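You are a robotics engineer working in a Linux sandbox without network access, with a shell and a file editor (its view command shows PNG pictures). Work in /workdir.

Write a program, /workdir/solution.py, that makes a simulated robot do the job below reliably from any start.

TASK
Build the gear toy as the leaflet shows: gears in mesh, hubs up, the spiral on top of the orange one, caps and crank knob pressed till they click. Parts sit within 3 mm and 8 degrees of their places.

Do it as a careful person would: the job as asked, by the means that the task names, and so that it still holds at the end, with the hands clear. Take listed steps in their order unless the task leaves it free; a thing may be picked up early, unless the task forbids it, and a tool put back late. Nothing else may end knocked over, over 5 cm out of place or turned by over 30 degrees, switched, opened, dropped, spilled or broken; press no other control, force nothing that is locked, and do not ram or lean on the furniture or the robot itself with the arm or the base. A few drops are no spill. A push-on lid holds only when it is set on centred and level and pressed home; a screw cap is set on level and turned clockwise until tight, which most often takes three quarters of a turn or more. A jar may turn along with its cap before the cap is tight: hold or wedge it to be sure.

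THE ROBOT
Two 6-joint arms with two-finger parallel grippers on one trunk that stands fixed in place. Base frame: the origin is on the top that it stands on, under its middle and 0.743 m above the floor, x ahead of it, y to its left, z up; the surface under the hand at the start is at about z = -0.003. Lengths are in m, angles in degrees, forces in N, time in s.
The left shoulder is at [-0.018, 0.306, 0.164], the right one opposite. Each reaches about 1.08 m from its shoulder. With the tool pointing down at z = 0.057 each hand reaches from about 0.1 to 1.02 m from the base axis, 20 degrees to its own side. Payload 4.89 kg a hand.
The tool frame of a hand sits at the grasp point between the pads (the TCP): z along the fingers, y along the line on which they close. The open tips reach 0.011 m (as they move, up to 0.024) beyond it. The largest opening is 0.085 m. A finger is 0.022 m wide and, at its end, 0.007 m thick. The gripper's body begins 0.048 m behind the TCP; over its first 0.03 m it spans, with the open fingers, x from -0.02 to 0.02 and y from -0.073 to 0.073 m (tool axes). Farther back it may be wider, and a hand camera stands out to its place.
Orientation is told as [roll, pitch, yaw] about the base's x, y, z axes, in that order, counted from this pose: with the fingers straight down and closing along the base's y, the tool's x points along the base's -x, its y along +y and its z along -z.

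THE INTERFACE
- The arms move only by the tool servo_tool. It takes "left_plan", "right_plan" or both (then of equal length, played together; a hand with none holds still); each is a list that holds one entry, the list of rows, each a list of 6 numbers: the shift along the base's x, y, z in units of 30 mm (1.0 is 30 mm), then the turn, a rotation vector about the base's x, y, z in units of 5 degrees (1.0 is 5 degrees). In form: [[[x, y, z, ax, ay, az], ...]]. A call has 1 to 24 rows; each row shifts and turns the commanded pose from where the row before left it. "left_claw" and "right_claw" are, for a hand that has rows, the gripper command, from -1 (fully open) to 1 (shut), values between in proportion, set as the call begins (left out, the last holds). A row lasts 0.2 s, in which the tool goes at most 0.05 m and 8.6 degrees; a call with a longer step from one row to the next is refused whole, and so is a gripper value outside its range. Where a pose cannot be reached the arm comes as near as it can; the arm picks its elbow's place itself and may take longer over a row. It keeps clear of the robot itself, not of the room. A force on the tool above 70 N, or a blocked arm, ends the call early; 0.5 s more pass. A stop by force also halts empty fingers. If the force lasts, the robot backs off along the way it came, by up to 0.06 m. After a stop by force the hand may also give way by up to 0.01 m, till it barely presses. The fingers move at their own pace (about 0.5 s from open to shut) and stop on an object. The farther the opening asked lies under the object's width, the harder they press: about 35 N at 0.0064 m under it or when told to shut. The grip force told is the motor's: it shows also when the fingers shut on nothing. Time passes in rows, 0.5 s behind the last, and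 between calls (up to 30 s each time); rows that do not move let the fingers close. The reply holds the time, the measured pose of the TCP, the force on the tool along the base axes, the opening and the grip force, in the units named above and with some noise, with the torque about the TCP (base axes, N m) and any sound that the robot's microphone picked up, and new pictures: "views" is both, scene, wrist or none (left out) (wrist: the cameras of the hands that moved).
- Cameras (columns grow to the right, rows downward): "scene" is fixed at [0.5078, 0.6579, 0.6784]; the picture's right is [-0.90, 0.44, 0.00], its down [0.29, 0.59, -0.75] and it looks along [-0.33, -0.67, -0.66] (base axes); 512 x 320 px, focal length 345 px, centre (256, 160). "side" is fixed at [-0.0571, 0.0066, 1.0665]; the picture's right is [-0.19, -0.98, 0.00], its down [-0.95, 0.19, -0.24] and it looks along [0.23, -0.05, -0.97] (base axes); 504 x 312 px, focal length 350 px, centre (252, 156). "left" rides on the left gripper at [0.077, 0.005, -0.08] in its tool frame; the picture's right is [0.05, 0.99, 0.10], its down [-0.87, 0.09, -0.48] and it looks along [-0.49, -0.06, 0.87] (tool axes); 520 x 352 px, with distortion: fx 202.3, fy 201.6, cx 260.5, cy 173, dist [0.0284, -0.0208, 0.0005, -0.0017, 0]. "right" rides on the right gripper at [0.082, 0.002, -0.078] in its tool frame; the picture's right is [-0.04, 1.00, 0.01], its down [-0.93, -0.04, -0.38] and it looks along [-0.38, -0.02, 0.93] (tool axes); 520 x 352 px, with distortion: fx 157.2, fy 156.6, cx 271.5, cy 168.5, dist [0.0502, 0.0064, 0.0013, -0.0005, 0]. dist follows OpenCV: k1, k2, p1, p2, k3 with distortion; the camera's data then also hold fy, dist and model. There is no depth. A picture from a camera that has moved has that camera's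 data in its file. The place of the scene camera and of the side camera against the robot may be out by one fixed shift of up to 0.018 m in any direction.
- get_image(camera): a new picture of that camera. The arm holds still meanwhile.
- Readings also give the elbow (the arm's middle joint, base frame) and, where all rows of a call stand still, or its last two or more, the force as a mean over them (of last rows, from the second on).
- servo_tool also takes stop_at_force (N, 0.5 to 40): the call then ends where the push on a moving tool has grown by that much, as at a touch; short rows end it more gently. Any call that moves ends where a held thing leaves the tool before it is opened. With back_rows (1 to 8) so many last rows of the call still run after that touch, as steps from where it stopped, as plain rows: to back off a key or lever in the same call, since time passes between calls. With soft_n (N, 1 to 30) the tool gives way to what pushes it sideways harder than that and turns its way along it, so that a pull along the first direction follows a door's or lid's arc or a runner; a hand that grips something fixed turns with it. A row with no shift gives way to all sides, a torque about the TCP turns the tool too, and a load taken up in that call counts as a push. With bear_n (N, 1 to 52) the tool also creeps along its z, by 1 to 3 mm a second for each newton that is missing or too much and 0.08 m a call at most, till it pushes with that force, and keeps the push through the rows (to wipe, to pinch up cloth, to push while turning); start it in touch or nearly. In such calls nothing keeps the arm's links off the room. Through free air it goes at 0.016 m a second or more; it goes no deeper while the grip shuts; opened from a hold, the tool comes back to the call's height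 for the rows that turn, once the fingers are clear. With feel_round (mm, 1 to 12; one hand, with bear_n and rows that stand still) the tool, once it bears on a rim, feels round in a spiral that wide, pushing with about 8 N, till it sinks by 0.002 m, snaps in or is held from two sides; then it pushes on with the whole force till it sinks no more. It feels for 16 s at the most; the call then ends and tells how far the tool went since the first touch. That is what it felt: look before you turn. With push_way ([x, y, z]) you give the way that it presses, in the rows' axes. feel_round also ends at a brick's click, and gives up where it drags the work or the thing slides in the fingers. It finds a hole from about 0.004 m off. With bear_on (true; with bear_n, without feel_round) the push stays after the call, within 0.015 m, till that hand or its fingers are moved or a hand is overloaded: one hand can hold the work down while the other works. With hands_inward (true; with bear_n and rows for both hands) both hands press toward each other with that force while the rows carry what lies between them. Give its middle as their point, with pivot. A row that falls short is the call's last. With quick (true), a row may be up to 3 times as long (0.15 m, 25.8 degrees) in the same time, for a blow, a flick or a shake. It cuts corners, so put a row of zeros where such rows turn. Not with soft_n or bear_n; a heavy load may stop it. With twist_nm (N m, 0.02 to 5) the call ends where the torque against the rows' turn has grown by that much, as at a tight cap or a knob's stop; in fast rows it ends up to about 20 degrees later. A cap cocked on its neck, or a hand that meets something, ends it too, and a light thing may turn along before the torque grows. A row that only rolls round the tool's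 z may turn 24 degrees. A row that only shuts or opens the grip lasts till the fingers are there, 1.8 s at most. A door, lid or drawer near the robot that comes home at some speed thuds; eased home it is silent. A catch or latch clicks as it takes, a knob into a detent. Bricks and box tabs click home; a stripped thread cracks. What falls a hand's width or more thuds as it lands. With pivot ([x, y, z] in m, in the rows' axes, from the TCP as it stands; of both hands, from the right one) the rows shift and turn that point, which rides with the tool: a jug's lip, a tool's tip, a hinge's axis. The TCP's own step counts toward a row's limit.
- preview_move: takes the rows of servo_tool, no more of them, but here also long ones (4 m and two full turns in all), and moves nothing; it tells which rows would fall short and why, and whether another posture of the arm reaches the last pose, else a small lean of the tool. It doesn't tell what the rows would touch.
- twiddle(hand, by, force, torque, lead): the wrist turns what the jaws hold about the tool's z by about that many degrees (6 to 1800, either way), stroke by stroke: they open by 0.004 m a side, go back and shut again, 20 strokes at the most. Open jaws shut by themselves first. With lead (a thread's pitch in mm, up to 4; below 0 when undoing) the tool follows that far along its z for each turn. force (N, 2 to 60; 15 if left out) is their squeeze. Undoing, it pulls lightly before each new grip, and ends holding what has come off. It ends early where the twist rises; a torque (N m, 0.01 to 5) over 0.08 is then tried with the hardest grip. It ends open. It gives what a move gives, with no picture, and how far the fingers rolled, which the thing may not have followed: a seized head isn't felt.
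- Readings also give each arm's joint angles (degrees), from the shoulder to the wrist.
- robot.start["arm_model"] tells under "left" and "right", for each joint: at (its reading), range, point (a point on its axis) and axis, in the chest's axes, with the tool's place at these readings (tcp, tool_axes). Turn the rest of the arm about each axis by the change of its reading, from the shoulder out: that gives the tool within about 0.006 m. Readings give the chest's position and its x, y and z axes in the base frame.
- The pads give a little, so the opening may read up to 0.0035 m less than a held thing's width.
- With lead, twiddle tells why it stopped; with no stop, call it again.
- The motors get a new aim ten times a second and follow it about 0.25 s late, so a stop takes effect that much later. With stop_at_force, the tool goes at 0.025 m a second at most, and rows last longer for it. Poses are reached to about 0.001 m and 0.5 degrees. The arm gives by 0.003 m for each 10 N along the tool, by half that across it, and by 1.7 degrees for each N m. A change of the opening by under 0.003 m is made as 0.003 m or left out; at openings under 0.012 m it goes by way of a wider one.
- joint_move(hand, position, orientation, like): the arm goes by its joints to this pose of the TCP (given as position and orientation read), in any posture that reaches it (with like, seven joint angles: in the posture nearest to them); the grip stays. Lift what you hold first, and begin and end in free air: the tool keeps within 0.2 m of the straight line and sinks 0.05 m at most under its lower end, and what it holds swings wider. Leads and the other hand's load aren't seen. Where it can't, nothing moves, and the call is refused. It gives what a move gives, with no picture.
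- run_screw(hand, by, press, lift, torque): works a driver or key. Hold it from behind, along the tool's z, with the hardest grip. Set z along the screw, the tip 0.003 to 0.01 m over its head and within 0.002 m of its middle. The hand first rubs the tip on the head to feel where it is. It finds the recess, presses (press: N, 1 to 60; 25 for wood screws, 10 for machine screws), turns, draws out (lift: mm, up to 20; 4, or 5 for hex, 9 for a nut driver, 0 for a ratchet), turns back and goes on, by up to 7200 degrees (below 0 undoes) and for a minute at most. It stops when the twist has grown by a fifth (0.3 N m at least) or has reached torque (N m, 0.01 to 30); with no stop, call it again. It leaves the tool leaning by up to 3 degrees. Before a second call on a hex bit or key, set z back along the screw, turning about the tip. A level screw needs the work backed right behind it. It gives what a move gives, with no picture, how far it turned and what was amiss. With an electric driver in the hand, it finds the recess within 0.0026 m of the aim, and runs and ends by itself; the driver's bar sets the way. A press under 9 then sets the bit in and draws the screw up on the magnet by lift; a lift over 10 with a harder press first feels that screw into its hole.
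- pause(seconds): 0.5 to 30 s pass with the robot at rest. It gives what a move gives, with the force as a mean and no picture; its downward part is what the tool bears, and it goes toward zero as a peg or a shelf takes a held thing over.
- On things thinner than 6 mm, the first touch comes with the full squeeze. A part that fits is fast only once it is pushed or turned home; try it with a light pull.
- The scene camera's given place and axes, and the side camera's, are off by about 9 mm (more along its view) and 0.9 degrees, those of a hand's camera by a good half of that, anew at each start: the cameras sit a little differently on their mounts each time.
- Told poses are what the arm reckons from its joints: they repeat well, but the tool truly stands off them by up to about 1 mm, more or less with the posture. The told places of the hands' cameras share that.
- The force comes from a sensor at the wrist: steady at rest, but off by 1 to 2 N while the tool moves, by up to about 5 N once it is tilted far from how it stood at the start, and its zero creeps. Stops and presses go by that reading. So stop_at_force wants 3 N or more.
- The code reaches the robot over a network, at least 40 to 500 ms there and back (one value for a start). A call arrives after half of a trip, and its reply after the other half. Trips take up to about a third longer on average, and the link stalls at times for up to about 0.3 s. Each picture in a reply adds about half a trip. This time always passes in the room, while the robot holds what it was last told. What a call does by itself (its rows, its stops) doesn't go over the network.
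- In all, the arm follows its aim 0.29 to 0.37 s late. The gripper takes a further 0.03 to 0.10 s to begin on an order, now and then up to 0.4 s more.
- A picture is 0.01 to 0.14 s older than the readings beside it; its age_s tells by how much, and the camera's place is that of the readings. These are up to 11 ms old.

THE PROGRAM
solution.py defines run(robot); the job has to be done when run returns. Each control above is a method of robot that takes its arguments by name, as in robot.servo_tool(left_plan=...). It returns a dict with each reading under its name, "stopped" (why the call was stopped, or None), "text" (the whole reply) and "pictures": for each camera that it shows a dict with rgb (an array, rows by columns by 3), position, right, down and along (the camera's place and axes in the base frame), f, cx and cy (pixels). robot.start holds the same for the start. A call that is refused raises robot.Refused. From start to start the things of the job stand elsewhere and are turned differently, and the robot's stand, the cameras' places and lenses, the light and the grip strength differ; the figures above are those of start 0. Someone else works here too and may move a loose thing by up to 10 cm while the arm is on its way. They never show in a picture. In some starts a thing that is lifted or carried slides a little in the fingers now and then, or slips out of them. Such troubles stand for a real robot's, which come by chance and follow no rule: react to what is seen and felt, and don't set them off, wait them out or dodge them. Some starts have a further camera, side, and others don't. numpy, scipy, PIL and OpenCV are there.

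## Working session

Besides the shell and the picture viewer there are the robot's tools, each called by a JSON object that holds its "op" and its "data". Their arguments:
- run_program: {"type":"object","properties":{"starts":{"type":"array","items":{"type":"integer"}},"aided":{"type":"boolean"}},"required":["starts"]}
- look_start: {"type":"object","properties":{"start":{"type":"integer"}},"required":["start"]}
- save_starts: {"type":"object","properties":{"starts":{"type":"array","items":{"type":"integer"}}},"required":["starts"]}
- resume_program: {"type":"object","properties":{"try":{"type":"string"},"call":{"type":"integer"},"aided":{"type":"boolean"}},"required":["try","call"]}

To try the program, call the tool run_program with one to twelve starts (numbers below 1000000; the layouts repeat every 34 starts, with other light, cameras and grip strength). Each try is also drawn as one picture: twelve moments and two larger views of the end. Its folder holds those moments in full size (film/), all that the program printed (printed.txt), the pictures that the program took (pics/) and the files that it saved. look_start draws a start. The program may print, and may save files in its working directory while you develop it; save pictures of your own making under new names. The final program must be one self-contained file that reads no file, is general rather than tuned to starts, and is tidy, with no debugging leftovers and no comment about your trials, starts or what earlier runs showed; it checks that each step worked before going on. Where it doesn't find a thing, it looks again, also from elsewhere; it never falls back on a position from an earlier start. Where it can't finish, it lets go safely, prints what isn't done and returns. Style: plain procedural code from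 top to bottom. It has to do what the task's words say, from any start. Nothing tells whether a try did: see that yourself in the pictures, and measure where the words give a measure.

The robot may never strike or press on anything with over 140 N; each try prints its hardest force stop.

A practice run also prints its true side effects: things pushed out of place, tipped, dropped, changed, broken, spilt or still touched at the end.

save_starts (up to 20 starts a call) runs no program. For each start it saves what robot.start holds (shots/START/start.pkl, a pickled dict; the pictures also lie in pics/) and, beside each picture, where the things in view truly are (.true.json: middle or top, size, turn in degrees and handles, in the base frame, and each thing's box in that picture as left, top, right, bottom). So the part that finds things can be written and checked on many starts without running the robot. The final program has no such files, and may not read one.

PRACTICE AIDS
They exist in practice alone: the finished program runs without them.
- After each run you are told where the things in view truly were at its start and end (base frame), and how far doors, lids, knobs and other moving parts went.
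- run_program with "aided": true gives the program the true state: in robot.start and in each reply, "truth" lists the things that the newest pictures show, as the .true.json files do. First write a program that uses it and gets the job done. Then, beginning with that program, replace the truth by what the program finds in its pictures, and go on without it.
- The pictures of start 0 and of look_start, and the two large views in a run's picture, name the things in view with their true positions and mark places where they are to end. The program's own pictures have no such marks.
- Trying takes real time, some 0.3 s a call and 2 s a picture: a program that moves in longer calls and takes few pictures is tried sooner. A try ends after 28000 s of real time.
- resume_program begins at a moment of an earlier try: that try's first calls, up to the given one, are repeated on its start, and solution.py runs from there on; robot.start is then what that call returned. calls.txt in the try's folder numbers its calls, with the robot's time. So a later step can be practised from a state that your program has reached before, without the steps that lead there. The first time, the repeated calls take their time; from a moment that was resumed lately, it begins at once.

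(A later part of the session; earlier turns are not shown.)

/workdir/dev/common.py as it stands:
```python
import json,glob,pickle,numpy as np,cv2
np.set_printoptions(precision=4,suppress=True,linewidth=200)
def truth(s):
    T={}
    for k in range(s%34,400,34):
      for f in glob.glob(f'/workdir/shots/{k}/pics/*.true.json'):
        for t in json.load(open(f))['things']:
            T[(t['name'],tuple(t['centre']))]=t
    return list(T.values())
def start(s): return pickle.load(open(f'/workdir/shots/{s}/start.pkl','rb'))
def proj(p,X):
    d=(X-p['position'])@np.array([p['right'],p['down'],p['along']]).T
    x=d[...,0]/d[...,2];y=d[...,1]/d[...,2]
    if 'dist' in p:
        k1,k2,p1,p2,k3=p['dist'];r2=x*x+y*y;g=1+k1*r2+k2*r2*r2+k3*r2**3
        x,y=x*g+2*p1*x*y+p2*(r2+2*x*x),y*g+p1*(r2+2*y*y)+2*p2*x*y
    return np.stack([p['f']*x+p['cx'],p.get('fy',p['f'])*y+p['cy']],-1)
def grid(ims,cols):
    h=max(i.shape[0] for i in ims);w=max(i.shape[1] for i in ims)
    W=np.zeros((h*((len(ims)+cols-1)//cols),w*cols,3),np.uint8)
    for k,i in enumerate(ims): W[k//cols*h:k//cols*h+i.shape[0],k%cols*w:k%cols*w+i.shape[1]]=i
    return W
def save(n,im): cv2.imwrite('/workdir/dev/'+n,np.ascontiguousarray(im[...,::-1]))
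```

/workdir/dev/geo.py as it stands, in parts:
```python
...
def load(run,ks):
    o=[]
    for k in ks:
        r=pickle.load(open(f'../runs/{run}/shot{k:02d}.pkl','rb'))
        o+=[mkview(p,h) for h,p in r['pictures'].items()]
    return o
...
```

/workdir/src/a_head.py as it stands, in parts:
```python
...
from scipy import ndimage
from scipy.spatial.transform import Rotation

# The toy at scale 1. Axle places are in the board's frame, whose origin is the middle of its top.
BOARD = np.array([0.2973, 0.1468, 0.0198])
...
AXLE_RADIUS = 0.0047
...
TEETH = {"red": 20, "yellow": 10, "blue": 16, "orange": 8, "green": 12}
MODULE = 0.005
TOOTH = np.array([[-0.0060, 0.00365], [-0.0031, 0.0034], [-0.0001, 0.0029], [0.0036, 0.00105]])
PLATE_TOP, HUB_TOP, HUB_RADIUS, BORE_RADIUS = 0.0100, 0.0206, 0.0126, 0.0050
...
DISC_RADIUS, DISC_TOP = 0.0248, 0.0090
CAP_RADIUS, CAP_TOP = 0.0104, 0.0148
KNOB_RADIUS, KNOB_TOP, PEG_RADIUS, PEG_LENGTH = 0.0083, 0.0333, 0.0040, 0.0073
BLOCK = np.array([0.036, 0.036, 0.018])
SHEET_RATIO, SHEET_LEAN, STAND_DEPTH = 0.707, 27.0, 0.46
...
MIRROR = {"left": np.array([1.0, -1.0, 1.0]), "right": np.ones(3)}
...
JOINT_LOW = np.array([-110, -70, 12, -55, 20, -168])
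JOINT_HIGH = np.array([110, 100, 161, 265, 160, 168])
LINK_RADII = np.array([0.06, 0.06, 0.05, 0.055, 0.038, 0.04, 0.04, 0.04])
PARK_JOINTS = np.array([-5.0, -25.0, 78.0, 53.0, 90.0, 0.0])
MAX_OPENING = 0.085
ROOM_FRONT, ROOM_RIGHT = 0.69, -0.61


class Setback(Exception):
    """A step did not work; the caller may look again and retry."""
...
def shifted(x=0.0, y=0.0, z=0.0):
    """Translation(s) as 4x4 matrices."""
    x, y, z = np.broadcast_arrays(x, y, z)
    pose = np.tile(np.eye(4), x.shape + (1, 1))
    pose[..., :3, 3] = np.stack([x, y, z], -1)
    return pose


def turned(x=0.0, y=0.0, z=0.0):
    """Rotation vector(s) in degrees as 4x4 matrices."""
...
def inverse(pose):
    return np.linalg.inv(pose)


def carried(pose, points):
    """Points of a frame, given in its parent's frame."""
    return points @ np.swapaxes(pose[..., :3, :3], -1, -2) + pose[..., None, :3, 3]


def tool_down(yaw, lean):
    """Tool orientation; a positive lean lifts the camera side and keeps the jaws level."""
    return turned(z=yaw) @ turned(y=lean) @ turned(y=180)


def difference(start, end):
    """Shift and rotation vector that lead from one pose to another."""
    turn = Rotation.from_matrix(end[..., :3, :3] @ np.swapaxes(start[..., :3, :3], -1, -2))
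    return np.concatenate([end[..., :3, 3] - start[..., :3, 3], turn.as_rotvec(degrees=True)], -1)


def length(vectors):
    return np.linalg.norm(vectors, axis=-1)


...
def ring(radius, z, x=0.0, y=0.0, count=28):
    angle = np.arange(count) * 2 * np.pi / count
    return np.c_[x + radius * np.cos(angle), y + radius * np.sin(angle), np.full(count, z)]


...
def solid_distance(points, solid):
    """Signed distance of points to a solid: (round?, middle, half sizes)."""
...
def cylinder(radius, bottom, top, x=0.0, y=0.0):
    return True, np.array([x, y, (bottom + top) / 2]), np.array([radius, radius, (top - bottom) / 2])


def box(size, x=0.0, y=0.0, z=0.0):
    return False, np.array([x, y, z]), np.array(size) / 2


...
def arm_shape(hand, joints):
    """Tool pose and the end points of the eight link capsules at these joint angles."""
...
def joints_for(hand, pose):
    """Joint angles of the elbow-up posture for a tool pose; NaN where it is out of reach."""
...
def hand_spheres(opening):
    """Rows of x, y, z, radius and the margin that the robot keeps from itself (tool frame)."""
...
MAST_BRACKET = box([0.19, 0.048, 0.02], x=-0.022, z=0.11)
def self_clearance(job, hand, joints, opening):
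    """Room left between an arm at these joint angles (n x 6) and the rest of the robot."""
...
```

View /workdir/dev/a.png

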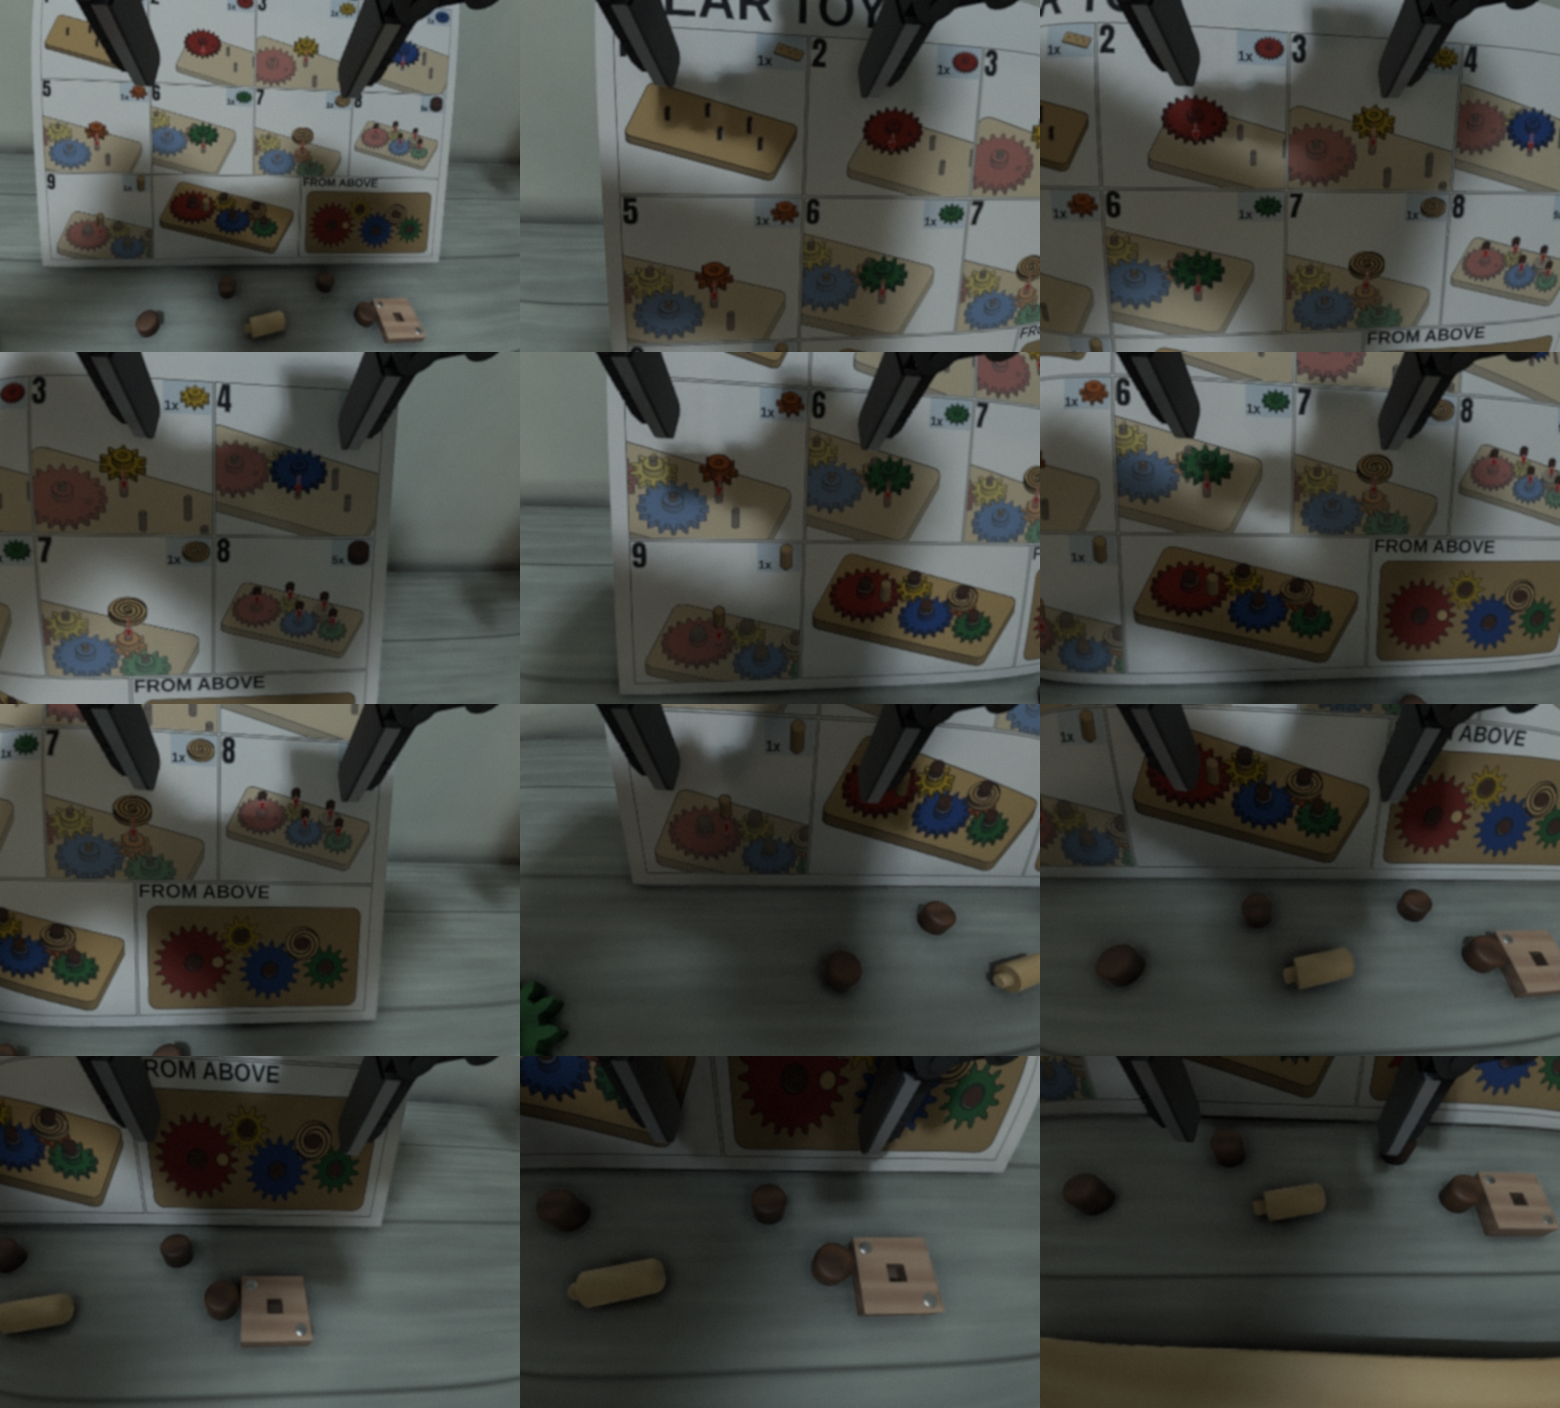

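```bash
cd /workdir && cat > src/b_room.py <<'EOF'


# ---------------------------------------------------------------- the room's shape

def outer_radius(kind):
    if kind in TEETH:
        return TEETH[kind] * MODULE / 2 + TOOTH[-1, 0]
    return {"disc": DISC_RADIUS, "cap": CAP_RADIUS, "knob": KNOB_RADIUS}[kind]


def tiers(job, kind):
    """A part as stacked cylinders (radius, bottom, top); the last one is where it is gripped."""
    if kind in TEETH:
        rows = [[outer_radius(kind), 0, PLATE_TOP], [HUB_RADIUS, PLATE_TOP, HUB_TOP]]
    else:
        rows = {"disc": [[DISC_RADIUS, 0, DISC_TOP]], "cap": [[CAP_RADIUS, 0, CAP_TOP]],
                "knob": [[PEG_RADIUS, -PEG_LENGTH, 0], [KNOB_RADIUS, 0, KNOB_TOP]]}[kind]
    return np.array(rows) * job.scale


def sheet_pose(foot):
    """Frame of the leaflet's printed face, from the frame of the middle of its lower edge."""
    return foot @ turned(x=90 - SHEET_LEAN)


def obstacles(job, without=()):
    """Everything that the arms must keep off, as (pose, solid)."""
    fixed = [MAST_BRACKET, box([1, 4, 4], x=ROOM_FRONT + 0.5), box([4, 1, 4], y=ROOM_RIGHT - 0.5)]
    solids = [(np.eye(4), solid) for solid in fixed]
    if job.leaflet is None:
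        solids.append((sheet_pose(shifted(UNSEEN_LEAFLET_X) @ turned(z=-90)),
                       box([0.8, 0.32, 0.3], y=0.16, z=-0.15)))
    else:
        width, height = job.leaflet.width, job.leaflet.width * SHEET_RATIO
        solids.append((sheet_pose(job.leaflet.pose),
                       box([width + 0.02, height + 0.02, 0.31], y=height / 2, z=-0.15)))
    if job.board is not None:
        size = BOARD * job.scale
        solids.append((job.board, box(size, z=-size[2] / 2)))
        solids += [(job.board, cylinder(AXLE_RADIUS, 0, top * job.scale, *place * job.scale))
                   for k, (place, top) in enumerate(zip(AXLES, AXLE_HEIGHTS)) if k not in without]
    if job.block is not None:
        solids.append((job.block, box(BLOCK, z=BLOCK[2] / 2)))
    for part in job.parts:
        if part.pose is not None and part.name not in without:
            solids += [(part.pose, cylinder(*tier)) for tier in tiers(job, part.kind)]
    return solids


def load_spheres(job, kind, in_hand):
    """Spheres (x, y, z, radius in the tool frame) that stand for a held part."""
    radius, bottom, _ = tiers(job, kind)[0]
    centres = np.r_[ring(radius - 0.004, bottom + 0.004, count=14),
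                    ring(radius / 2, bottom + 0.004, count=6)]
    return np.c_[carried(in_hand, centres), np.full(len(centres), 0.005)]


def room_clearance(job, hand, joints, opening, solids, load=None, floor=-0.02):
    """Room left between an arm and the solids; fingers and load stay `floor` above the table."""
    pose, starts, ends = arm_shape(hand, joints)
    spheres = hand_spheres(opening)[:, :4]
    if load is not None:
        spheres = np.r_[spheres, load]
    centres, radii = [carried(pose, spheres[:, :3])], [spheres[:, 3]]
    for link, count in ((3, 2), (4, 7), (5, 3), (6, 3), (7, 2)):
        share = np.linspace(0, 1, count)[:, None]
        centres.append(starts[:, [link]] * (1 - share) + ends[:, [link]] * share)
        radii.append(np.full(count, LINK_RADII[link]))
    centres, radii = np.concatenate(centres, 1), 1.3 * np.concatenate(radii)
    gaps = centres[..., 2] - job.table - np.where(radii < 0.02, floor, max(floor, 0))
    for place, solid in solids:
        gaps = np.minimum(gaps, solid_distance(carried(inverse(place), centres), solid))
    return np.nan_to_num((gaps - radii).min(1), nan=-1.0)


def clearance(job, hand, poses, opening, solids, load=None, floor=-0.02):
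    """Room left at each of these tool poses; negative where a pose cannot be taken."""
    joints = joints_for(hand, poses)
    room = np.full(len(poses), -1.0)
    valid = ((joints > JOINT_LOW) & (joints < JOINT_HIGH)).all(1)
    if valid.any():
        room[valid] = self_clearance(job, hand, joints[valid], opening)
        valid = room > -0.01
    if valid.any():
        room[valid] = np.minimum(room[valid], room_clearance(job, hand, joints[valid], opening,
                                                             solids, load, floor))
    return room
EOF
cat > src/c_move.py <<'EOF'


# ---------------------------------------------------------------- moving

def note(job, reply):
    """Keep the readings of a reply."""
    job.reply = reply
    for hand in MIRROR:
        if hand + "_position" in reply:
            pose = shifted(*reply[hand + "_position"])
            pose[:3, :3] = Rotation.from_euler("xyz", reply[hand + "_orientation"],
                                               degrees=True).as_matrix()
            job.pose[hand] = pose @ turned(y=180)
            job.width[hand] = reply[hand + "_width"]
    return reply


def servo(job, hand, steps, opening=None, **options):
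    """Run steps (shift in m, turn in degrees) in one call; tell why it stopped, if it did."""
    rows = np.asarray(steps, float).reshape(-1, 6) / [0.03, 0.03, 0.03, 5, 5, 5]
    options[hand + "_plan"] = [rows.tolist()]
    if opening is not None:
        options[hand + "_claw"] = float(np.clip(1 - 2 * opening / MAX_OPENING, -1, 1))
    return note(job, job.robot.servo_tool(**options))["stopped"]


def rest(job, hand, rows=2, **options):
    return servo(job, hand, np.zeros((rows, 6)), **options)


def split(step, pace):
    """A step as equal rows of at most `pace` metres."""
    count = int(np.ceil(max(length(step[:3]) / pace, length(step[3:]) / 6, 1)))
    return np.tile(step / min(count, 22), (min(count, 22), 1))


def slide(job, hand, goal, pace=0.02, **options):
    """Move straight to a pose nearby."""
    return servo(job, hand, split(difference(job.pose[hand], goal), pace), **options)


def rise(job, hand, height, pace=0.02, **options):
    """Move straight up, or down for a negative height."""
    return servo(job, hand, split(np.array([0, 0, height, 0, 0, 0]), pace), **options)


def trim(job, hand, goal):
    """Take up the last error, in the whole millimetres and half degrees that the arm resolves."""
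    grain = np.array([0.001, 0.001, 0.001, 0.5, 0.5, 0.5])
    for _ in range(3):
        error = difference(job.pose[hand], goal) / grain
        step = np.where(np.abs(error) > 0.6, np.round(error), 0)
        if not step.any():
            break
        servo(job, hand, np.r_[split(step * grain, 0.01), np.zeros((1, 6))])


def between(a, b, spacing):
    return np.linspace(a, b, int(np.abs(b - a).max() / spacing) + 2)


def find_path(job, hand, goal, opening, load):
    """Joint-space corners of a free path to a pose: the shortest way through a lazy roadmap."""
    solids = obstacles(job)

    def room(joints):
        return np.c_[self_clearance(job, hand, joints, opening),
                     room_clearance(job, hand, joints, opening, solids, load, TRAVEL_FLOOR)]

    poses = np.array([job.pose[hand], goal])
    ends = joints_for(hand, poses)
    if np.isnan(ends).any():
        raise Setback("a pose is out of reach")
    needed = np.minimum(room(ends).min(0) - 0.002, 0.015)
    lifted = joints_for(hand, shifted(z=[[0.04], [0.1], [0.2], [0.3]]) @ poses).reshape(-1, 6)
    seeds = np.r_[ends, lifted[~np.isnan(lifted).any(1)], [PARK_JOINTS]]
    mixed = job.random.dirichlet(np.full(len(seeds), 0.25), 120) @ seeds
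    mixed += job.random.normal(0, 14, mixed.shape) * job.random.random((len(mixed), 1))
    nodes = np.r_[seeds, mixed]
    nodes = nodes[(room(nodes) >= needed).all(1)]
    cost = length((nodes[:, None] - nodes) * [1, 1, 1, 0.6, 0.6, 0.3]) + 3
    free = set()
    for _ in range(1200):
        previous = dijkstra(cost, indices=1, return_predecessors=True)[1]
        if previous[0] < 0:
            break
        route = [0]
        while route[-1] != 1:
            route.append(previous[route[-1]])
        for a, b in zip(route, route[1:]):
            if (a, b) not in free and (room(between(nodes[a], nodes[b], 2.0)) < needed).any():
                cost[a, b] = cost[b, a] = 0
                break
            free.add((a, b))
        else:
            return nodes[route]
    raise Setback("no free path")


def path_steps(hand, corners, pace):
    """Rows that follow a joint-space path, slower at both of its ends."""
    joints = np.concatenate([between(a, b, 0.25) for a, b in zip(corners, corners[1:])])
    poses = arm_shape(hand, joints)[0]
    fine = difference(poses[:-1], poses[1:])
    effort = np.max([length(fine[:, :3]) / pace, length(fine[:, 3:]) / 7.8,
                     np.abs(np.diff(joints, axis=0)).max(1) / 10], 0)
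    progress = np.r_[0, np.cumsum(effort)]
    shares = np.r_[0, 0.5, np.ones(int(progress[-1])), 0.5].cumsum()
    picked = np.round(np.interp(shares / shares[-1] * progress[-1], progress, np.arange(len(poses))))
    poses = poses[picked.astype(int)]
    return difference(poses[:-1], poses[1:])


def in_reach(job, hand, steps):
    """Ask the robot whether it can follow these steps."""
    rows = np.asarray(steps) / [0.03, 0.03, 0.03, 5, 5, 5]
    try:
        return "fall short" not in job.robot.preview_move(**{hand + "_plan": [rows.tolist()]})["text"]
    except job.robot.Refused:
        return False


def travel(job, hand, goal, opening=None, load=None):
    """Move through free air to a pose, round whatever is in the way."""
    for _ in range(5):
        corners = find_path(job, hand, goal, max(opening or 0, job.width[hand]), load)
        steps = path_steps(hand, corners, 0.045 if load is None else 0.035)
        for chunk in np.array_split(steps, -(-len(steps) // 24)):
            if not in_reach(job, hand, chunk):
                break
            stopped = servo(job, hand, chunk, opening)
            if stopped:
                raise Setback("a move was stopped: " + stopped)
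        else:
            if length(difference(job.pose[hand], goal)[:3]) < 0.005:
                return
    raise Setback("the arm cannot get to a pose")


def park(job, hand, joints=PARK_JOINTS):
    goal = arm_shape(hand, joints)[0]
    if length(difference(job.pose[hand], goal)[:3]) > 0.01:
        travel(job, hand, goal)
EOF
python - <<'EOF'
import re
p='/workdir/src/a_head.py';s=open(p).read()
s=s.replace("from scipy.spatial.transform import Rotation\n","from scipy.sparse.csgraph import dijkstra\nfrom scipy.spatial.transform import Rotation\n")
s=s.replace("ROOM_FRONT, ROOM_RIGHT = 0.69, -0.61\n","ROOM_FRONT, ROOM_RIGHT = 0.69, -0.61\nUNSEEN_LEAFLET_X = 0.37\nTRAVEL_FLOOR, HOVER = 0.06, 0.085\n")
s=s.rstrip()+"\n"
open(p,'w').write(s)
EOF
cat > dev/probe_survey.py <<'EOF'


import pickle, time
SURVEY = [[0.4, -0.4, 0.3, 90, 15], [0.35, -0.35, 0.22, 90, 30], [0.3, -0.1, 0.3, 90, 15], [0.35, -0.05, 0.3, 90, 30],
          [0.3, -0.12, 0.26, 0, 5], [0.28, -0.2, 0.25, 140, 15]]
def run(robot):
    job = SimpleNamespace(robot=robot, pose={}, width={}, table=0.0, scale=0.97, board=None, leaflet=None, block=None, parts=[], random=np.random.default_rng(0))
    note(job, robot.start)
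    shots=[robot.start]
    for hand in MIRROR:
        slide(job, hand, shifted(-0.03, 0, max(0.03, 0.37 - job.pose[hand][2, 3])) @ job.pose[hand], 0.04)
    for hand in sorted(MIRROR, key=lambda h: job.pose[h][0,3]):
        park(job, hand)
    for hand in MIRROR:
        for x, y, z, yaw, lean in SURVEY:
            m = MIRROR[hand][1]
            t=time.process_time()
            try:
                travel(job, hand, shifted(x, y * m, z) @ tool_down(yaw * m, lean), 0.02)
                rest(job, hand, views="wrist")
                shots.append(job.reply)
            except Setback as e:
                print(hand, x, y, z, e)
        park(job, hand)
    print('t', job.reply['time_s'])
    pickle.dump(shots, open("survey.pkl", "wb"))
EOF
cat src/a_head.py src/b_room.py src/c_move.py dev/probe_survey.py > solution.py
cat > dev/t5.py <<'EOF'
import sys; sys.path.insert(0,'/workdir')
from common import *
from solution import *
for s in range(0,34):
    job = SimpleNamespace(robot=None, pose={}, width={}, table=0.0, scale=0.97, board=None, leaflet=None, block=None, parts=[], random=np.random.default_rng(0))
    note(job,start(s)); t=time.time();out=[]
    for hand in MIRROR:
        job.pose[hand]=shifted(-0.03, 0, max(0.03, 0.37 - job.pose[hand][2, 3])) @ job.pose[hand]
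    for hand in sorted(MIRROR, key=lambda h: job.pose[h][0,3]):
        c=clearance(job,hand,job.pose[hand][None],.085,obstacles(job))
        g=arm_shape(hand,PARK_JOINTS)[0];p=find_path(job,hand,g,.085,None);st=path_steps(hand,p,.045);job.pose[hand]=g
        out.append((c.round(3).item(),len(p),len(st),length(st[:,:3]).max().round(3).item(),length(st[:,3:]).max().round(1).item()))
    if s==0:
      for hand in MIRROR:
        for x, y, z, yaw, lean in SURVEY:
            m = MIRROR[hand][1];g=shifted(x, y * m, z) @ tool_down(yaw * m, lean)
            p=find_path(job,hand,g,.02,None);st=path_steps(hand,p,.045);job.pose[hand]=g
            print(hand,clearance(job,hand,g[None],.02,obstacles(job)),len(p),len(st),joints_for(hand,g))
        job.pose[hand]=arm_shape(hand,PARK_JOINTS)[0]
    print(s,out,round(time.time()-t,2))
EOF
cd dev && python t5.py
```

```text
left [0.0653] 2 14 [ -8.8573 -23.2708 116.8971  95.9888 104.817  -99.1645]
left [0.0491] 2 4 [ 10.6706 -20.9629 128.8903 101.8255 119.4296 -77.7255]
left [0.0689] 2 8 [ 40.6448  -7.8007 102.7941  85.093  101.3255 -48.3711]
left [0.0586] 2 3 [ 45.8418   9.6805  85.4571  72.6382 110.3847 -40.062 ]
left [0.0838] 2 13 [ 29.2766 -15.2481 114.8446  95.2326  87.5572  29.1835]
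left [0.0661] 2 20 [  31.0997  -28.8551  127.8261  103.9315  104.1738 -109.5174]
right [0.0653] 2 14 [ -8.8573 -23.2708 116.8971  95.9888 104.817  -99.1645]
right [0.0491] 2 4 [ 10.6706 -20.9629 128.8903 101.8255 119.4296 -77.7255]
right [0.0689] 2 8 [ 40.6448  -7.8007 102.7941  85.093  101.3255 -48.3711]
right [0.0586] 2 3 [ 45.8418   9.6805  85.4571  72.6382 110.3847 -40.062 ]
right [0.0838] 2 13 [ 29.2766 -15.2481 114.8446  95.2326  87.5572  29.1835]
right [0.0357] 2 20 [  31.0997  -28.8551  127.8261  103.9315  104.1738 -109.5174]
0 [(0.058, 2, 6, 0.043, 1.0), (0.081, 2, 11, 0.043, 0.6)] 0.63
1 [(0.081, 2, 7, 0.039, 0.9), (0.065, 2, 10, 0.042, 0.6)] 0.08
2 [(0.056, 2, 6, 0.045, 1.1), (0.081, 2, 10, 0.047, 0.7)] 0.1
3 [(0.072, 2, 8, 0.046, 0.8), (0.072, 2, 10, 0.046, 0.6)] 0.14
4 [(0.081, 2, 6, 0.045, 1.1), (0.067, 2, 11, 0.045, 0.6)] 0.13
5 [(0.057, 2, 6, 0.045, 1.1), (0.081, 2, 11, 0.043, 0.6)] 0.08
6 [(0.081, 2, 6, 0.045, 1.0), (0.065, 2, 9, 0.045, 0.6)] 0.07
7 [(0.072, 2, 9, 0.047, 0.7), (0.074, 2, 8, 0.046, 0.7)] 0.08
8 [(0.074, 2, 6, 0.042, 1.0), (0.072, 2, 9, 0.043, 0.7)] 0.16
9 [(0.059, 2, 7, 0.043, 0.9), (0.072, 2, 10, 0.046, 0.6)] 0.08
10 [(0.073, 2, 8, 0.043, 0.7), (0.013, 2, 10, 0.041, 0.6)] 0.15
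11 [(0.057, 2, 6, 0.043, 1.0), (0.081, 2, 12, 0.045, 0.6)] 0.11
12 [(0.075, 2, 9, 0.044, 0.7), (0.072, 2, 8, 0.045, 0.7)] 0.14
13 [(0.081, 2, 6, 0.046, 1.0), (0.075, 2, 9, 0.042, 0.6)] 0.1
14 [(0.045, 2, 7, 0.041, 0.9), (0.072, 2, 11, 0.044, 0.6)] 0.11
15 [(0.081, 2, 6, 0.043, 1.0), (0.072, 2, 8, 0.045, 0.7)] 0.1
16 [(0.081, 2, 6, 0.044, 1.0), (0.072, 2, 9, 0.044, 0.7)] 0.13
17 [(0.072, 2, 9, 0.044, 0.7), (-0.024, 2, 10, 0.044, 0.6)] 0.11
18 [(0.061, 2, 7, 0.039, 0.9), (0.081, 2, 10, 0.044, 0.7)] 0.1
19 [(0.074, 2, 8, 0.039, 0.7), (0.064, 2, 9, 0.041, 0.6)] 0.1
20 [(0.079, 2, 7, 0.043, 0.9), (0.075, 2, 8, 0.041, 0.8)] 0.1
21 [(0.072, 2, 8, 0.045, 0.7), (0.039, 2, 10, 0.041, 0.6)] 0.1
22 [(0.072, 2, 6, 0.042, 1.0), (0.081, 2, 11, 0.043, 0.6)] 0.1
23 [(0.072, 2, 9, 0.042, 0.7), (0.072, 2, 8, 0.043, 0.8)] 0.07
24 [(0.074, 2, 7, 0.045, 0.9), (0.072, 2, 9, 0.04, 0.7)] 0.11
25 [(0.072, 2, 9, 0.047, 0.7), (0.036, 2, 8, 0.045, 0.7)] 0.09
26 [(0.073, 2, 8, 0.043, 0.7), (0.031, 2, 9, 0.045, 0.6)] 0.16
27 [(0.081, 2, 10, 0.044, 0.6), (-0.045, 2, 9, 0.044, 0.6)] 0.12
28 [(0.056, 2, 6, 0.045, 1.1), (0.081, 2, 11, 0.042, 0.6)] 0.11
29 [(0.056, 2, 6, 0.043, 1.0), (0.081, 2, 11, 0.043, 0.6)] 0.15
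30 [(0.049, 2, 8, 0.04, 0.8), (0.072, 2, 9, 0.044, 0.7)] 0.1
31 [(0.073, 2, 8, 0.043, 0.7), (0.037, 2, 9, 0.043, 0.6)] 0.14
32 [(0.072, 2, 10, 0.044, 0.6), (0.044, 2, 9, 0.041, 0.6)] 0.09
33 [(0.035, 2, 7, 0.04, 0.8), (0.072, 2, 11, 0.042, 0.5)] 0.07
```

```bash
cd /workdir && sed -i 's/between(a, b, 0.25)/between(a, b, 0.1)/' src/c_move.py && cat src/a_head.py src/b_room.py src/c_move.py dev/probe_survey.py > solution.py && python -c "import solution" && ls src
```

```text
a_head.py
b_room.py
c_move.py
```

{"op": "run_program", "data": {"starts": [0,3,5,8,10,13,16,17,27,31], "aided": true}}

```text
start 0: the program ran to its end; ended at 67 s after 45 calls; force stops 0; side effects: none; picture: runs/009_start0/film.png
truly, at the start (base frame, m): gear board middle [0.213, 0.048, 0.026], turned -96.0 degrees; red gear middle [0.189, 0.287, 0.007], turned -56.0 degrees; yellow gear middle [0.022, -0.138, 0.007], turned -103.0 degrees; blue gear middle [0.213, -0.361, 0.007], turned 82.0 degrees; orange gear middle [0.359, 0.247, 0.007], turned 102.0 degrees; green gear middle [0.36, 0.322, 0.007], turned 7.0 degrees; spiral disc middle [0.085, -0.257, 0.002], turned 125.0 degrees; axle cap middle [0.346, 0.115, 0.005], turned 132.0 degrees; axle cap middle [0.304, -0.042, 0.005], turned 36.0 degrees; axle cap middle [0.071, 0.156, 0.005], turned 8.0 degrees; axle cap middle [0.071, 0.038, 0.005], turned 25.0 degrees; axle cap middle [0.382, -0.269, 0.005], turned 118.0 degrees; crank knob middle [0.26, -0.225, 0.005], turned -103.0 degrees; gear toy leaflet middle [0.509, 0.031, 0.135], turned -95.0 degrees
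truly, at the end (base frame, m): gear board middle [0.213, 0.048, 0.026], turned -96.0 degrees; red gear middle [0.189, 0.287, 0.007], turned -56.0 degrees; yellow gear middle [0.022, -0.138, 0.007], turned -103.0 degrees; blue gear middle [0.213, -0.361, 0.007], turned 82.0 degrees; orange gear middle [0.359, 0.247, 0.007], turned 102.0 degrees; green gear middle [0.36, 0.322, 0.007], turned 7.0 degrees; spiral disc middle [0.085, -0.257, 0.002], turned 125.0 degrees; axle cap middle [0.346, 0.115, 0.005], turned 132.0 degrees; axle cap middle [0.304, -0.042, 0.005], turned 36.0 degrees; axle cap middle [0.071, 0.156, 0.005], turned 8.0 degrees; axle cap middle [0.071, 0.038, 0.005], turned 25.0 degrees; axle cap middle [0.382, -0.269, 0.005], turned 118.0 degrees; crank knob middle [0.26, -0.225, 0.005], turned -103.0 degrees
right 0.28 -0.2 0.25 a move was stopped: stopped in row 16 (right hand): the arm was blocked (forearm on something outside); the commanded pose is now the measured one
t 67.0

start 3: the program ran to its end; ended at 64 s after 45 calls; force stops 0; side effects: none; picture: runs/009_start3/film.png
truly, at the start (base frame, m): gear board middle [0.272, 0.064, 0.02], turned -92.0 degrees; red gear middle [0.102, 0.27, 0.001], turned 103.0 degrees; yellow gear middle [0.047, -0.113, 0.001], turned 143.0 degrees; blue gear middle [0.464, 0.333, 0.001], turned 11.0 degrees; orange gear middle [0.287, 0.444, 0.001], turned 116.0 degrees; green gear middle [0.364, -0.236, 0.001], turned 22.0 degrees; spiral disc middle [0.096, -0.002, -0.005], turned -123.0 degrees; axle cap middle [0.295, -0.124, -0.002], turned -44.0 degrees; axle cap middle [0.313, 0.377, -0.002], turned 114.0 degrees; axle cap middle [0.329, 0.306, -0.002], turned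 37.0 degrees; axle cap middle [0.424, 0.106, -0.002], turned 122.0 degrees; axle cap middle [0.191, -0.23, -0.002], turned -129.0 degrees; crank knob middle [0.224, -0.314, -0.001], turned -12.0 degrees; gear toy leaflet middle [0.598, 0.103, 0.114], turned -92.0 degrees
truly, at the end (base frame, m): gear board middle [0.272, 0.064, 0.02], turned -92.0 degrees; red gear middle [0.102, 0.27, 0.001], turned 103.0 degrees; yellow gear middle [0.047, -0.113, 0.001], turned 143.0 degrees; blue gear middle [0.464, 0.333, 0.001], turned 11.0 degrees; orange gear middle [0.287, 0.444, 0.001], turned 116.0 degrees; green gear middle [0.364, -0.236, 0.001], turned 22.0 degrees; spiral disc middle [0.096, -0.002, -0.005], turned -123.0 degrees; axle cap middle [0.295, -0.124, -0.002], turned -44.0 degrees; axle cap middle [0.313, 0.377, -0.002], turned 114.0 degrees; axle cap middle [0.329, 0.306, -0.002], turned 37.0 degrees; axle cap middle [0.424, 0.106, -0.002], turned 122.0 degrees; axle cap middle [0.191, -0.23, -0.002], turned -129.0 degrees; crank knob middle [0.224, -0.314, -0.001], turned -12.0 degrees
right 0.28 -0.2 0.25 a move was stopped: stopped in row 13 (right hand): the arm was blocked (forearm on something outside); the commanded pose is now the measured one
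t 64.1

start 5: the program ran to its end; ended at 76 s after 46 calls; force stops 0; side effects: none; picture: runs/009_start5/film.png
truly, at the start (base frame, m): gear board middle [0.313, 0.038, 0.028], turned 91.0 degrees; red gear middle [0.186, 0.272, 0.009], turned -105.0 degrees; yellow gear middle [0.209, -0.188, 0.009], turned 45.0 degrees; blue gear middle [0.475, -0.225, 0.009], turned 104.0 degrees; orange gear middle [0.271, 0.413, 0.009], turned 126.0 degrees; green gear middle [0.471, 0.325, 0.009], turned -52.0 degrees; spiral disc middle [0.298, -0.19, 0.003], turned 173.0 degrees; axle cap middle [0.441, 0.179, 0.006], turned 8.0 degrees; axle cap middle [0.341, 0.241, 0.006], turned -53.0 degrees; axle cap middle [0.285, -0.259, 0.006], turned 21.0 degrees; axle cap middle [0.138, -0.097, 0.006], turned -37.0 degrees; axle cap middle [0.486, -0.022, 0.006], turned 85.0 degrees; crank knob middle [0.19, -0.284, 0.007], turned -106.0 degrees; gear toy leaflet middle [0.616, 0.037, 0.123], turned -88.0 degrees
truly, at the end (base frame, m): gear board middle [0.313, 0.038, 0.028], turned 91.0 degrees; red gear middle [0.186, 0.272, 0.009], turned -105.0 degrees; yellow gear middle [0.209, -0.188, 0.009], turned 45.0 degrees; blue gear middle [0.475, -0.225, 0.009], turned 104.0 degrees; orange gear middle [0.271, 0.413, 0.009], turned 126.0 degrees; green gear middle [0.471, 0.325, 0.009], turned -52.0 degrees; spiral disc middle [0.298, -0.19, 0.003], turned 173.0 degrees; axle cap middle [0.441, 0.179, 0.006], turned 8.0 degrees; axle cap middle [0.341, 0.241, 0.006], turned -53.0 degrees; axle cap middle [0.285, -0.259, 0.006], turned 21.0 degrees; axle cap middle [0.138, -0.097, 0.006], turned -37.0 degrees; axle cap middle [0.486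, -0.022, 0.006], turned 85.0 degrees; crank knob middle [0.19, -0.284, 0.007], turned -106.0 degrees
t 75.8

start 8: the program ran to its end; ended at 66 s after 46 calls; force stops 0; side effects: none; picture: runs/009_start8/film.png
truly, at the start (base frame, m): gear board middle [0.246, 0.03, 0.025], turned -87.0 degrees; red gear middle [0.117, 0.25, 0.006], turned 144.0 degrees; yellow gear middle [0.156, -0.295, 0.006], turned 75.0 degrees; blue gear middle [0.303, -0.24, 0.006], turned 147.0 degrees; orange gear middle [0.238, 0.388, 0.006], turned -84.0 degrees; green gear middle [0.358, 0.261, 0.006], turned 90.0 degrees; spiral disc middle [0.228, -0.397, 0.0], turned 129.0 degrees; axle cap middle [0.459, 0.312, 0.003], turned 26.0 degrees; axle cap middle [0.403, -0.261, 0.003], turned -10.0 degrees; axle cap middle [0.226, 0.246, 0.003], turned -132.0 degrees; axle cap middle [0.331, 0.191, 0.003], turned -152.0 degrees; axle cap middle [0.015, -0.078, 0.003], turned -130.0 degrees; crank knob middle [0.089, 0.036, 0.004], turned -126.0 degrees; gear toy leaflet middle [0.514, 0.02, 0.128], turned -91.0 degrees
truly, at the end (base frame, m): gear board middle [0.246, 0.03, 0.025], turned -87.0 degrees; red gear middle [0.117, 0.25, 0.006], turned 144.0 degrees; yellow gear middle [0.156, -0.295, 0.006], turned 75.0 degrees; blue gear middle [0.303, -0.24, 0.006], turned 147.0 degrees; orange gear middle [0.238, 0.388, 0.006], turned -84.0 degrees; green gear middle [0.358, 0.261, 0.006], turned 90.0 degrees; spiral disc middle [0.228, -0.397, 0.0], turned 129.0 degrees; axle cap middle [0.459, 0.312, 0.003], turned 26.0 degrees; axle cap middle [0.403, -0.261, 0.003], turned -10.0 degrees; axle cap middle [0.226, 0.246, 0.003], turned -132.0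 degrees; axle cap middle [0.331, 0.191, 0.003], turned -152.0 degrees; axle cap middle [0.015, -0.078, 0.003], turned -130.0 degrees; crank knob middle [0.089, 0.036, 0.004], turned -126.0 degrees
t 66.1

start 10: the program ran to its end; ended at 71 s after 46 calls; force stops 0; side effects: none; picture: runs/009_start10/film.png
truly, at the start (base frame, m): gear board middle [0.285, 0.008, 0.024], turned -87.0 degrees; red gear middle [0.129, 0.256, 0.006], turned -147.0 degrees; yellow gear middle [0.318, 0.291, 0.006], turned -79.0 degrees; blue gear middle [0.333, -0.331, 0.006], turned -11.0 degrees; orange gear middle [0.326, -0.251, 0.006], turned -66.0 degrees; green gear middle [0.092, 0.081, 0.006], turned 5.0 degrees; spiral disc middle [0.485, 0.36, 0.0], turned 27.0 degrees; axle cap middle [0.393, 0.161, 0.003], turned 136.0 degrees; axle cap middle [0.382, 0.24, 0.003], turned -103.0 degrees; axle cap middle [0.241, -0.182, 0.003], turned -43.0 degrees; axle cap middle [0.263, -0.242, 0.003], turned 37.0 degrees; axle cap middle [0.16, 0.393, 0.003], turned 57.0 degrees; crank knob middle [0.163, -0.048, 0.004], turned -124.0 degrees; gear toy leaflet middle [0.597, -0.006, 0.12], turned -80.0 degrees
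truly, at the end (base frame, m): gear board middle [0.285, 0.008, 0.024], turned -87.0 degrees; red gear middle [0.129, 0.256, 0.006], turned -147.0 degrees; yellow gear middle [0.318, 0.291, 0.006], turned -79.0 degrees; blue gear middle [0.333, -0.331, 0.006], turned -11.0 degrees; orange gear middle [0.326, -0.251, 0.006], turned -66.0 degrees; green gear middle [0.092, 0.081, 0.006], turned 5.0 degrees; spiral disc middle [0.485, 0.36, 0.0], turned 27.0 degrees; axle cap middle [0.393, 0.161, 0.003], turned 136.0 degrees; axle cap middle [0.382, 0.24, 0.003], turned -103.0 degrees; axle cap middle [0.241, -0.182, 0.003], turned -43.0 degrees; axle cap middle [0.263, -0.242, 0.003], turned 37.0 degrees; axle cap middle [0.16, 0.393, 0.003], turned 57.0 degrees; crank knob middle [0.163, -0.048, 0.004], turned -124.0 degrees
t 71.3

start 13: the program ran to its end; ended at 71 s after 46 calls; force stops 0; side effects: none; picture: runs/009_start13/film.png
truly, at the start (base frame, m): gear board middle [0.24, 0.02, 0.026], turned -91.0 degrees; red gear middle [0.239, 0.26, 0.008], turned -139.0 degrees; yellow gear middle [0.247, -0.189, 0.008], turned 74.0 degrees; blue gear middle [0.365, -0.331, 0.008], turned 115.0 degrees; orange gear middle [0.365, 0.521, 0.008], turned -1.0 degrees; green gear middle [0.339, 0.322, 0.008], turned 108.0 degrees; spiral disc middle [0.056, -0.179, 0.002], turned -1.0 degrees; axle cap middle [0.393, -0.046, 0.005], turned 117.0 degrees; axle cap middle [0.417, 0.091, 0.005], turned -51.0 degrees; axle cap middle [0.381, 0.158, 0.005], turned 157.0 degrees; axle cap middle [0.131, -0.069, 0.005], turned -69.0 degrees; axle cap middle [0.426, -0.014, 0.005], turned -38.0 degrees; crank knob middle [0.381, 0.053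, 0.006], turned -76.0 degrees; gear toy leaflet middle [0.549, 0.071, 0.14], turned -87.0 degrees
truly, at the end (base frame, m): gear board middle [0.24, 0.02, 0.026], turned -91.0 degrees; red gear middle [0.239, 0.26, 0.008], turned -139.0 degrees; yellow gear middle [0.247, -0.189, 0.008], turned 74.0 degrees; blue gear middle [0.365, -0.331, 0.008], turned 115.0 degrees; orange gear middle [0.365, 0.521, 0.008], turned -1.0 degrees; green gear middle [0.339, 0.322, 0.008], turned 108.0 degrees; spiral disc middle [0.056, -0.179, 0.002], turned -1.0 degrees; axle cap middle [0.393, -0.046, 0.005], turned 117.0 degrees; axle cap middle [0.417, 0.091, 0.005], turned -51.0 degrees; axle cap middle [0.381, 0.158, 0.005], turned 157.0 degrees; axle cap middle [0.131, -0.069, 0.005], turned -69.0 degrees; axle cap middle [0.426, -0.014, 0.005], turned -38.0 degrees; crank knob middle [0.381, 0.053, 0.006], turned -76.0 degrees
t 70.8

start 16: the program ran to its end; ended at 82 s after 45 calls; force stops 0; side effects: none; picture: runs/009_start16/film.png
truly, at the start (base frame, m): gear board middle [0.258, 0.065, 0.019], turned 1.0 degrees; red gear middle [0.515, -0.215, 0.001], turned -165.0 degrees; yellow gear middle [0.299, -0.181, 0.001], turned -35.0 degrees; blue gear middle [0.178, 0.361, 0.001], turned -157.0 degrees; orange gear middle [0.485, 0.476, 0.001], turned 43.0 degrees; green gear middle [0.372, 0.236, 0.001], turned 69.0 degrees; spiral disc middle [0.18, -0.313, -0.005], turned -29.0 degrees; axle cap middle [0.374, 0.456, -0.002], turned -96.0 degrees; axle cap middle [0.166, 0.215, -0.002], turned 27.0 degrees; axle cap middle [0.22, -0.117, -0.002], turned -71.0 degrees; axle cap middle [0.43, 0.346, -0.002], turned -98.0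 degrees; axle cap middle [0.444, 0.096, -0.002], turned -42.0 degrees; crank knob middle [0.335, -0.268, -0.001], turned -94.0 degrees; gear toy leaflet middle [0.598, 0.084, 0.126], turned -88.0 degrees
truly, at the end (base frame, m): gear board middle [0.258, 0.065, 0.019], turned 1.0 degrees; red gear middle [0.515, -0.215, 0.001], turned -165.0 degrees; yellow gear middle [0.299, -0.181, 0.001], turned -35.0 degrees; blue gear middle [0.178, 0.361, 0.001], turned -157.0 degrees; orange gear middle [0.485, 0.476, 0.001], turned 43.0 degrees; green gear middle [0.372, 0.236, 0.001], turned 69.0 degrees; spiral disc middle [0.18, -0.313, -0.005], turned -29.0 degrees; axle cap middle [0.374, 0.456, -0.002], turned -96.0 degrees; axle cap middle [0.166, 0.215, -0.002], turned 27.0 degrees; axle cap middle [0.22, -0.117, -0.002], turned -71.0 degrees; axle cap middle [0.43, 0.346, -0.002], turned -98.0 degrees; axle cap middle [0.444, 0.096, -0.002], turned -42.0 degrees; crank knob middle [0.335, -0.268, -0.001], turned -94.0 degrees
right 0.28 -0.2 0.25 a move was stopped: stopped in row 16 (right hand): the arm was blocked (forearm on something outside); the commanded pose is now the measured one
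t 81.7

start 17: the program ran to its end; ended at 69 s after 46 calls; force stops 0; side effects: none; picture: runs/009_start17/film.png
truly, at the start (base frame, m): gear board middle [0.297, -0.019, 0.025], turned -86.0 degrees; red gear middle [0.074, 0.177, 0.007], turned 165.0 degrees; yellow gear middle [0.214, 0.219, 0.007], turned 23.0 degrees; blue gear middle [0.411, -0.312, 0.007], turned -53.0 degrees; orange gear middle [0.31, 0.337, 0.007], turned -15.0 degrees; green gear middle [0.336, -0.424, 0.007], turned 53.0 degrees; spiral disc middle [0.414, 0.28, 0.001], turned -84.0 degrees; axle cap middle [0.436, -0.03, 0.004], turned 18.0 degrees; axle cap middle [0.25, -0.319, 0.004], turned 175.0 degrees; axle cap middle [0.134, 0.016, 0.004], turned -91.0 degrees; axle cap middle [0.099, -0.138, 0.004], turned -86.0 degrees; axle cap middle [0.101, -0.187, 0.004], turned -172.0 degrees; crank knob middle [0.039, -0.187, 0.005], turned -53.0 degrees; gear toy leaflet middle [0.573, 0.05, 0.135], turned -90.0 degrees
truly, at the end (base frame, m): gear board middle [0.297, -0.019, 0.025], turned -86.0 degrees; red gear middle [0.074, 0.177, 0.007], turned 165.0 degrees; yellow gear middle [0.214, 0.219, 0.007], turned 23.0 degrees; blue gear middle [0.411, -0.312, 0.007], turned -53.0 degrees; orange gear middle [0.31, 0.337, 0.007], turned -15.0 degrees; green gear middle [0.336, -0.424, 0.007], turned 53.0 degrees; spiral disc middle [0.414, 0.28, 0.001], turned -84.0 degrees; axle cap middle [0.436, -0.03, 0.004], turned 18.0 degrees; axle cap middle [0.25, -0.319, 0.004], turned 175.0 degrees; axle cap middle [0.134, 0.016, 0.004], turned -91.0 degrees; axle cap middle [0.099, -0.138, 0.004], turned -86.0 degrees; axle cap middle [0.101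, -0.187, 0.004], turned -172.0 degrees; crank knob middle [0.039, -0.187, 0.005], turned -53.0 degrees
t 68.9

start 27: the program ran to its end; ended at 85 s after 46 calls; force stops 0; side effects: none; picture: runs/009_start27/film.png
truly, at the start (base frame, m): gear board middle [0.329, -0.075, 0.023], turned -106.0 degrees; red gear middle [0.154, 0.261, 0.005], turned -167.0 degrees; yellow gear middle [0.468, 0.319, 0.005], turned -11.0 degrees; blue gear middle [0.455, 0.215, 0.005], turned 119.0 degrees; orange gear middle [0.202, -0.388, 0.005], turned 62.0 degrees; green gear middle [0.403, -0.343, 0.005], turned -168.0 degrees; spiral disc middle [0.386, -0.494, 0.0], turned 41.0 degrees; axle cap middle [0.272, 0.158, 0.003], turned -60.0 degrees; axle cap middle [0.465, -0.062, 0.003], turned 89.0 degrees; axle cap middle [0.146, -0.256, 0.003], turned 52.0 degrees; axle cap middle [0.254, -0.257, 0.003], turned 78.0 degrees; axle cap middle [0.525, -0.342, 0.003], turned -170.0 degrees; crank knob middle [0.174, -0.082, 0.003], turned 157.0 degrees; gear toy leaflet middle [0.607, -0.063, 0.131], turned -86.0 degrees
truly, at the end (base frame, m): gear board middle [0.329, -0.075, 0.023], turned -106.0 degrees; red gear middle [0.154, 0.261, 0.005], turned -167.0 degrees; yellow gear middle [0.468, 0.319, 0.005], turned -11.0 degrees; blue gear middle [0.455, 0.215, 0.005], turned 119.0 degrees; orange gear middle [0.202, -0.388, 0.005], turned 62.0 degrees; green gear middle [0.403, -0.343, 0.005], turned -168.0 degrees; spiral disc middle [0.386, -0.494, 0.0], turned 41.0 degrees; axle cap middle [0.272, 0.158, 0.003], turned -60.0 degrees; axle cap middle [0.465, -0.062, 0.003], turned 89.0 degrees; axle cap middle [0.146, -0.256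, 0.003], turned 52.0 degrees; axle cap middle [0.254, -0.257, 0.003], turned 78.0 degrees; axle cap middle [0.525, -0.342, 0.003], turned -170.0 degrees; crank knob middle [0.174, -0.082, 0.003], turned 157.0 degrees
t 84.4

start 31: the program ran to its end; ended at 64 s after 46 calls; force stops 0; side effects: none; picture: runs/009_start31/film.png
truly, at the start (base frame, m): gear board middle [0.293, -0.007, 0.022], turned -91.0 degrees; red gear middle [0.073, 0.246, 0.004], turned 122.0 degrees; yellow gear middle [0.147, -0.185, 0.004], turned 89.0 degrees; blue gear middle [0.419, 0.143, 0.004], turned -157.0 degrees; orange gear middle [0.245, 0.28, 0.004], turned -63.0 degrees; green gear middle [0.455, -0.277, 0.004], turned 38.0 degrees; spiral disc middle [0.196, -0.323, -0.001], turned 45.0 degrees; axle cap middle [0.188, 0.1, 0.002], turned -31.0 degrees; axle cap middle [0.342, 0.431, 0.002], turned 179.0 degrees; axle cap middle [0.417, 0.06, 0.002], turned 31.0 degrees; axle cap middle [0.312, -0.197, 0.002], turned 94.0 degrees; axle cap middle [0.1, 0.05, 0.002], turned 70.0 degrees; crank knob middle [0.443, -0.011, 0.002], turned 37.0 degrees; gear toy leaflet middle [0.585, 0.039, 0.134], turned -89.0 degrees
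truly, at the end (base frame, m): gear board middle [0.293, -0.007, 0.022], turned -91.0 degrees; red gear middle [0.073, 0.246, 0.004], turned 122.0 degrees; yellow gear middle [0.147, -0.185, 0.004], turned 89.0 degrees; blue gear middle [0.419, 0.143, 0.004], turned -157.0 degrees; orange gear middle [0.245, 0.28, 0.004], turned -63.0 degrees; green gear middle [0.455, -0.277, 0.004], turned 38.0 degrees; spiral disc middle [0.196, -0.323, -0.001], turned 45.0 degrees; axle cap middle [0.188, 0.1, 0.002], turned -31.0 degrees; axle cap middle [0.342, 0.431, 0.002], turned 179.0 degrees; axle cap middle [0.417, 0.06, 0.002], turned 31.0 degrees; axle cap middle [0.312, -0.197, 0.002], turned 94.0 degrees; axle cap middle [0.1, 0.05, 0.002], turned 70.0 degrees; crank knob middle [0.443, -0.011, 0.002], turned 37.0 degrees
t 63.8
```

```bash
cd /workdir && tail -8 runs/009_start3/calls.txt | cut -c1-400; ls runs/009_start3/film; cd dev && python -c "
from common import *
S=pickle.load(open('../runs/009_start3/survey.pkl','rb'))
ims=[]
for r in S[1:]:
    for h,p in r['pictures'].items(): ims.append(p['rgb'])
ims.append(S[0]['pictures']['scene']['rgb'])
save('a.png',grid(ims,3))
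"
```

```text
38 52.7 s servo_tool
39 52.9 s preview_move
40 56.3 s servo_tool
41 57.5 s servo_tool
42 57.7 s preview_move
43 60.8 s servo_tool
44 60.9 s preview_move
45 64.1 s servo_tool
00_0s.png
01_5s.png
02_12s.png
03_19s.png
04_26s.png
05_32s.png
06_38s.png
07_43s.png
08_49s.png
09_56s.png
10_64s.png
11_64s.png
```

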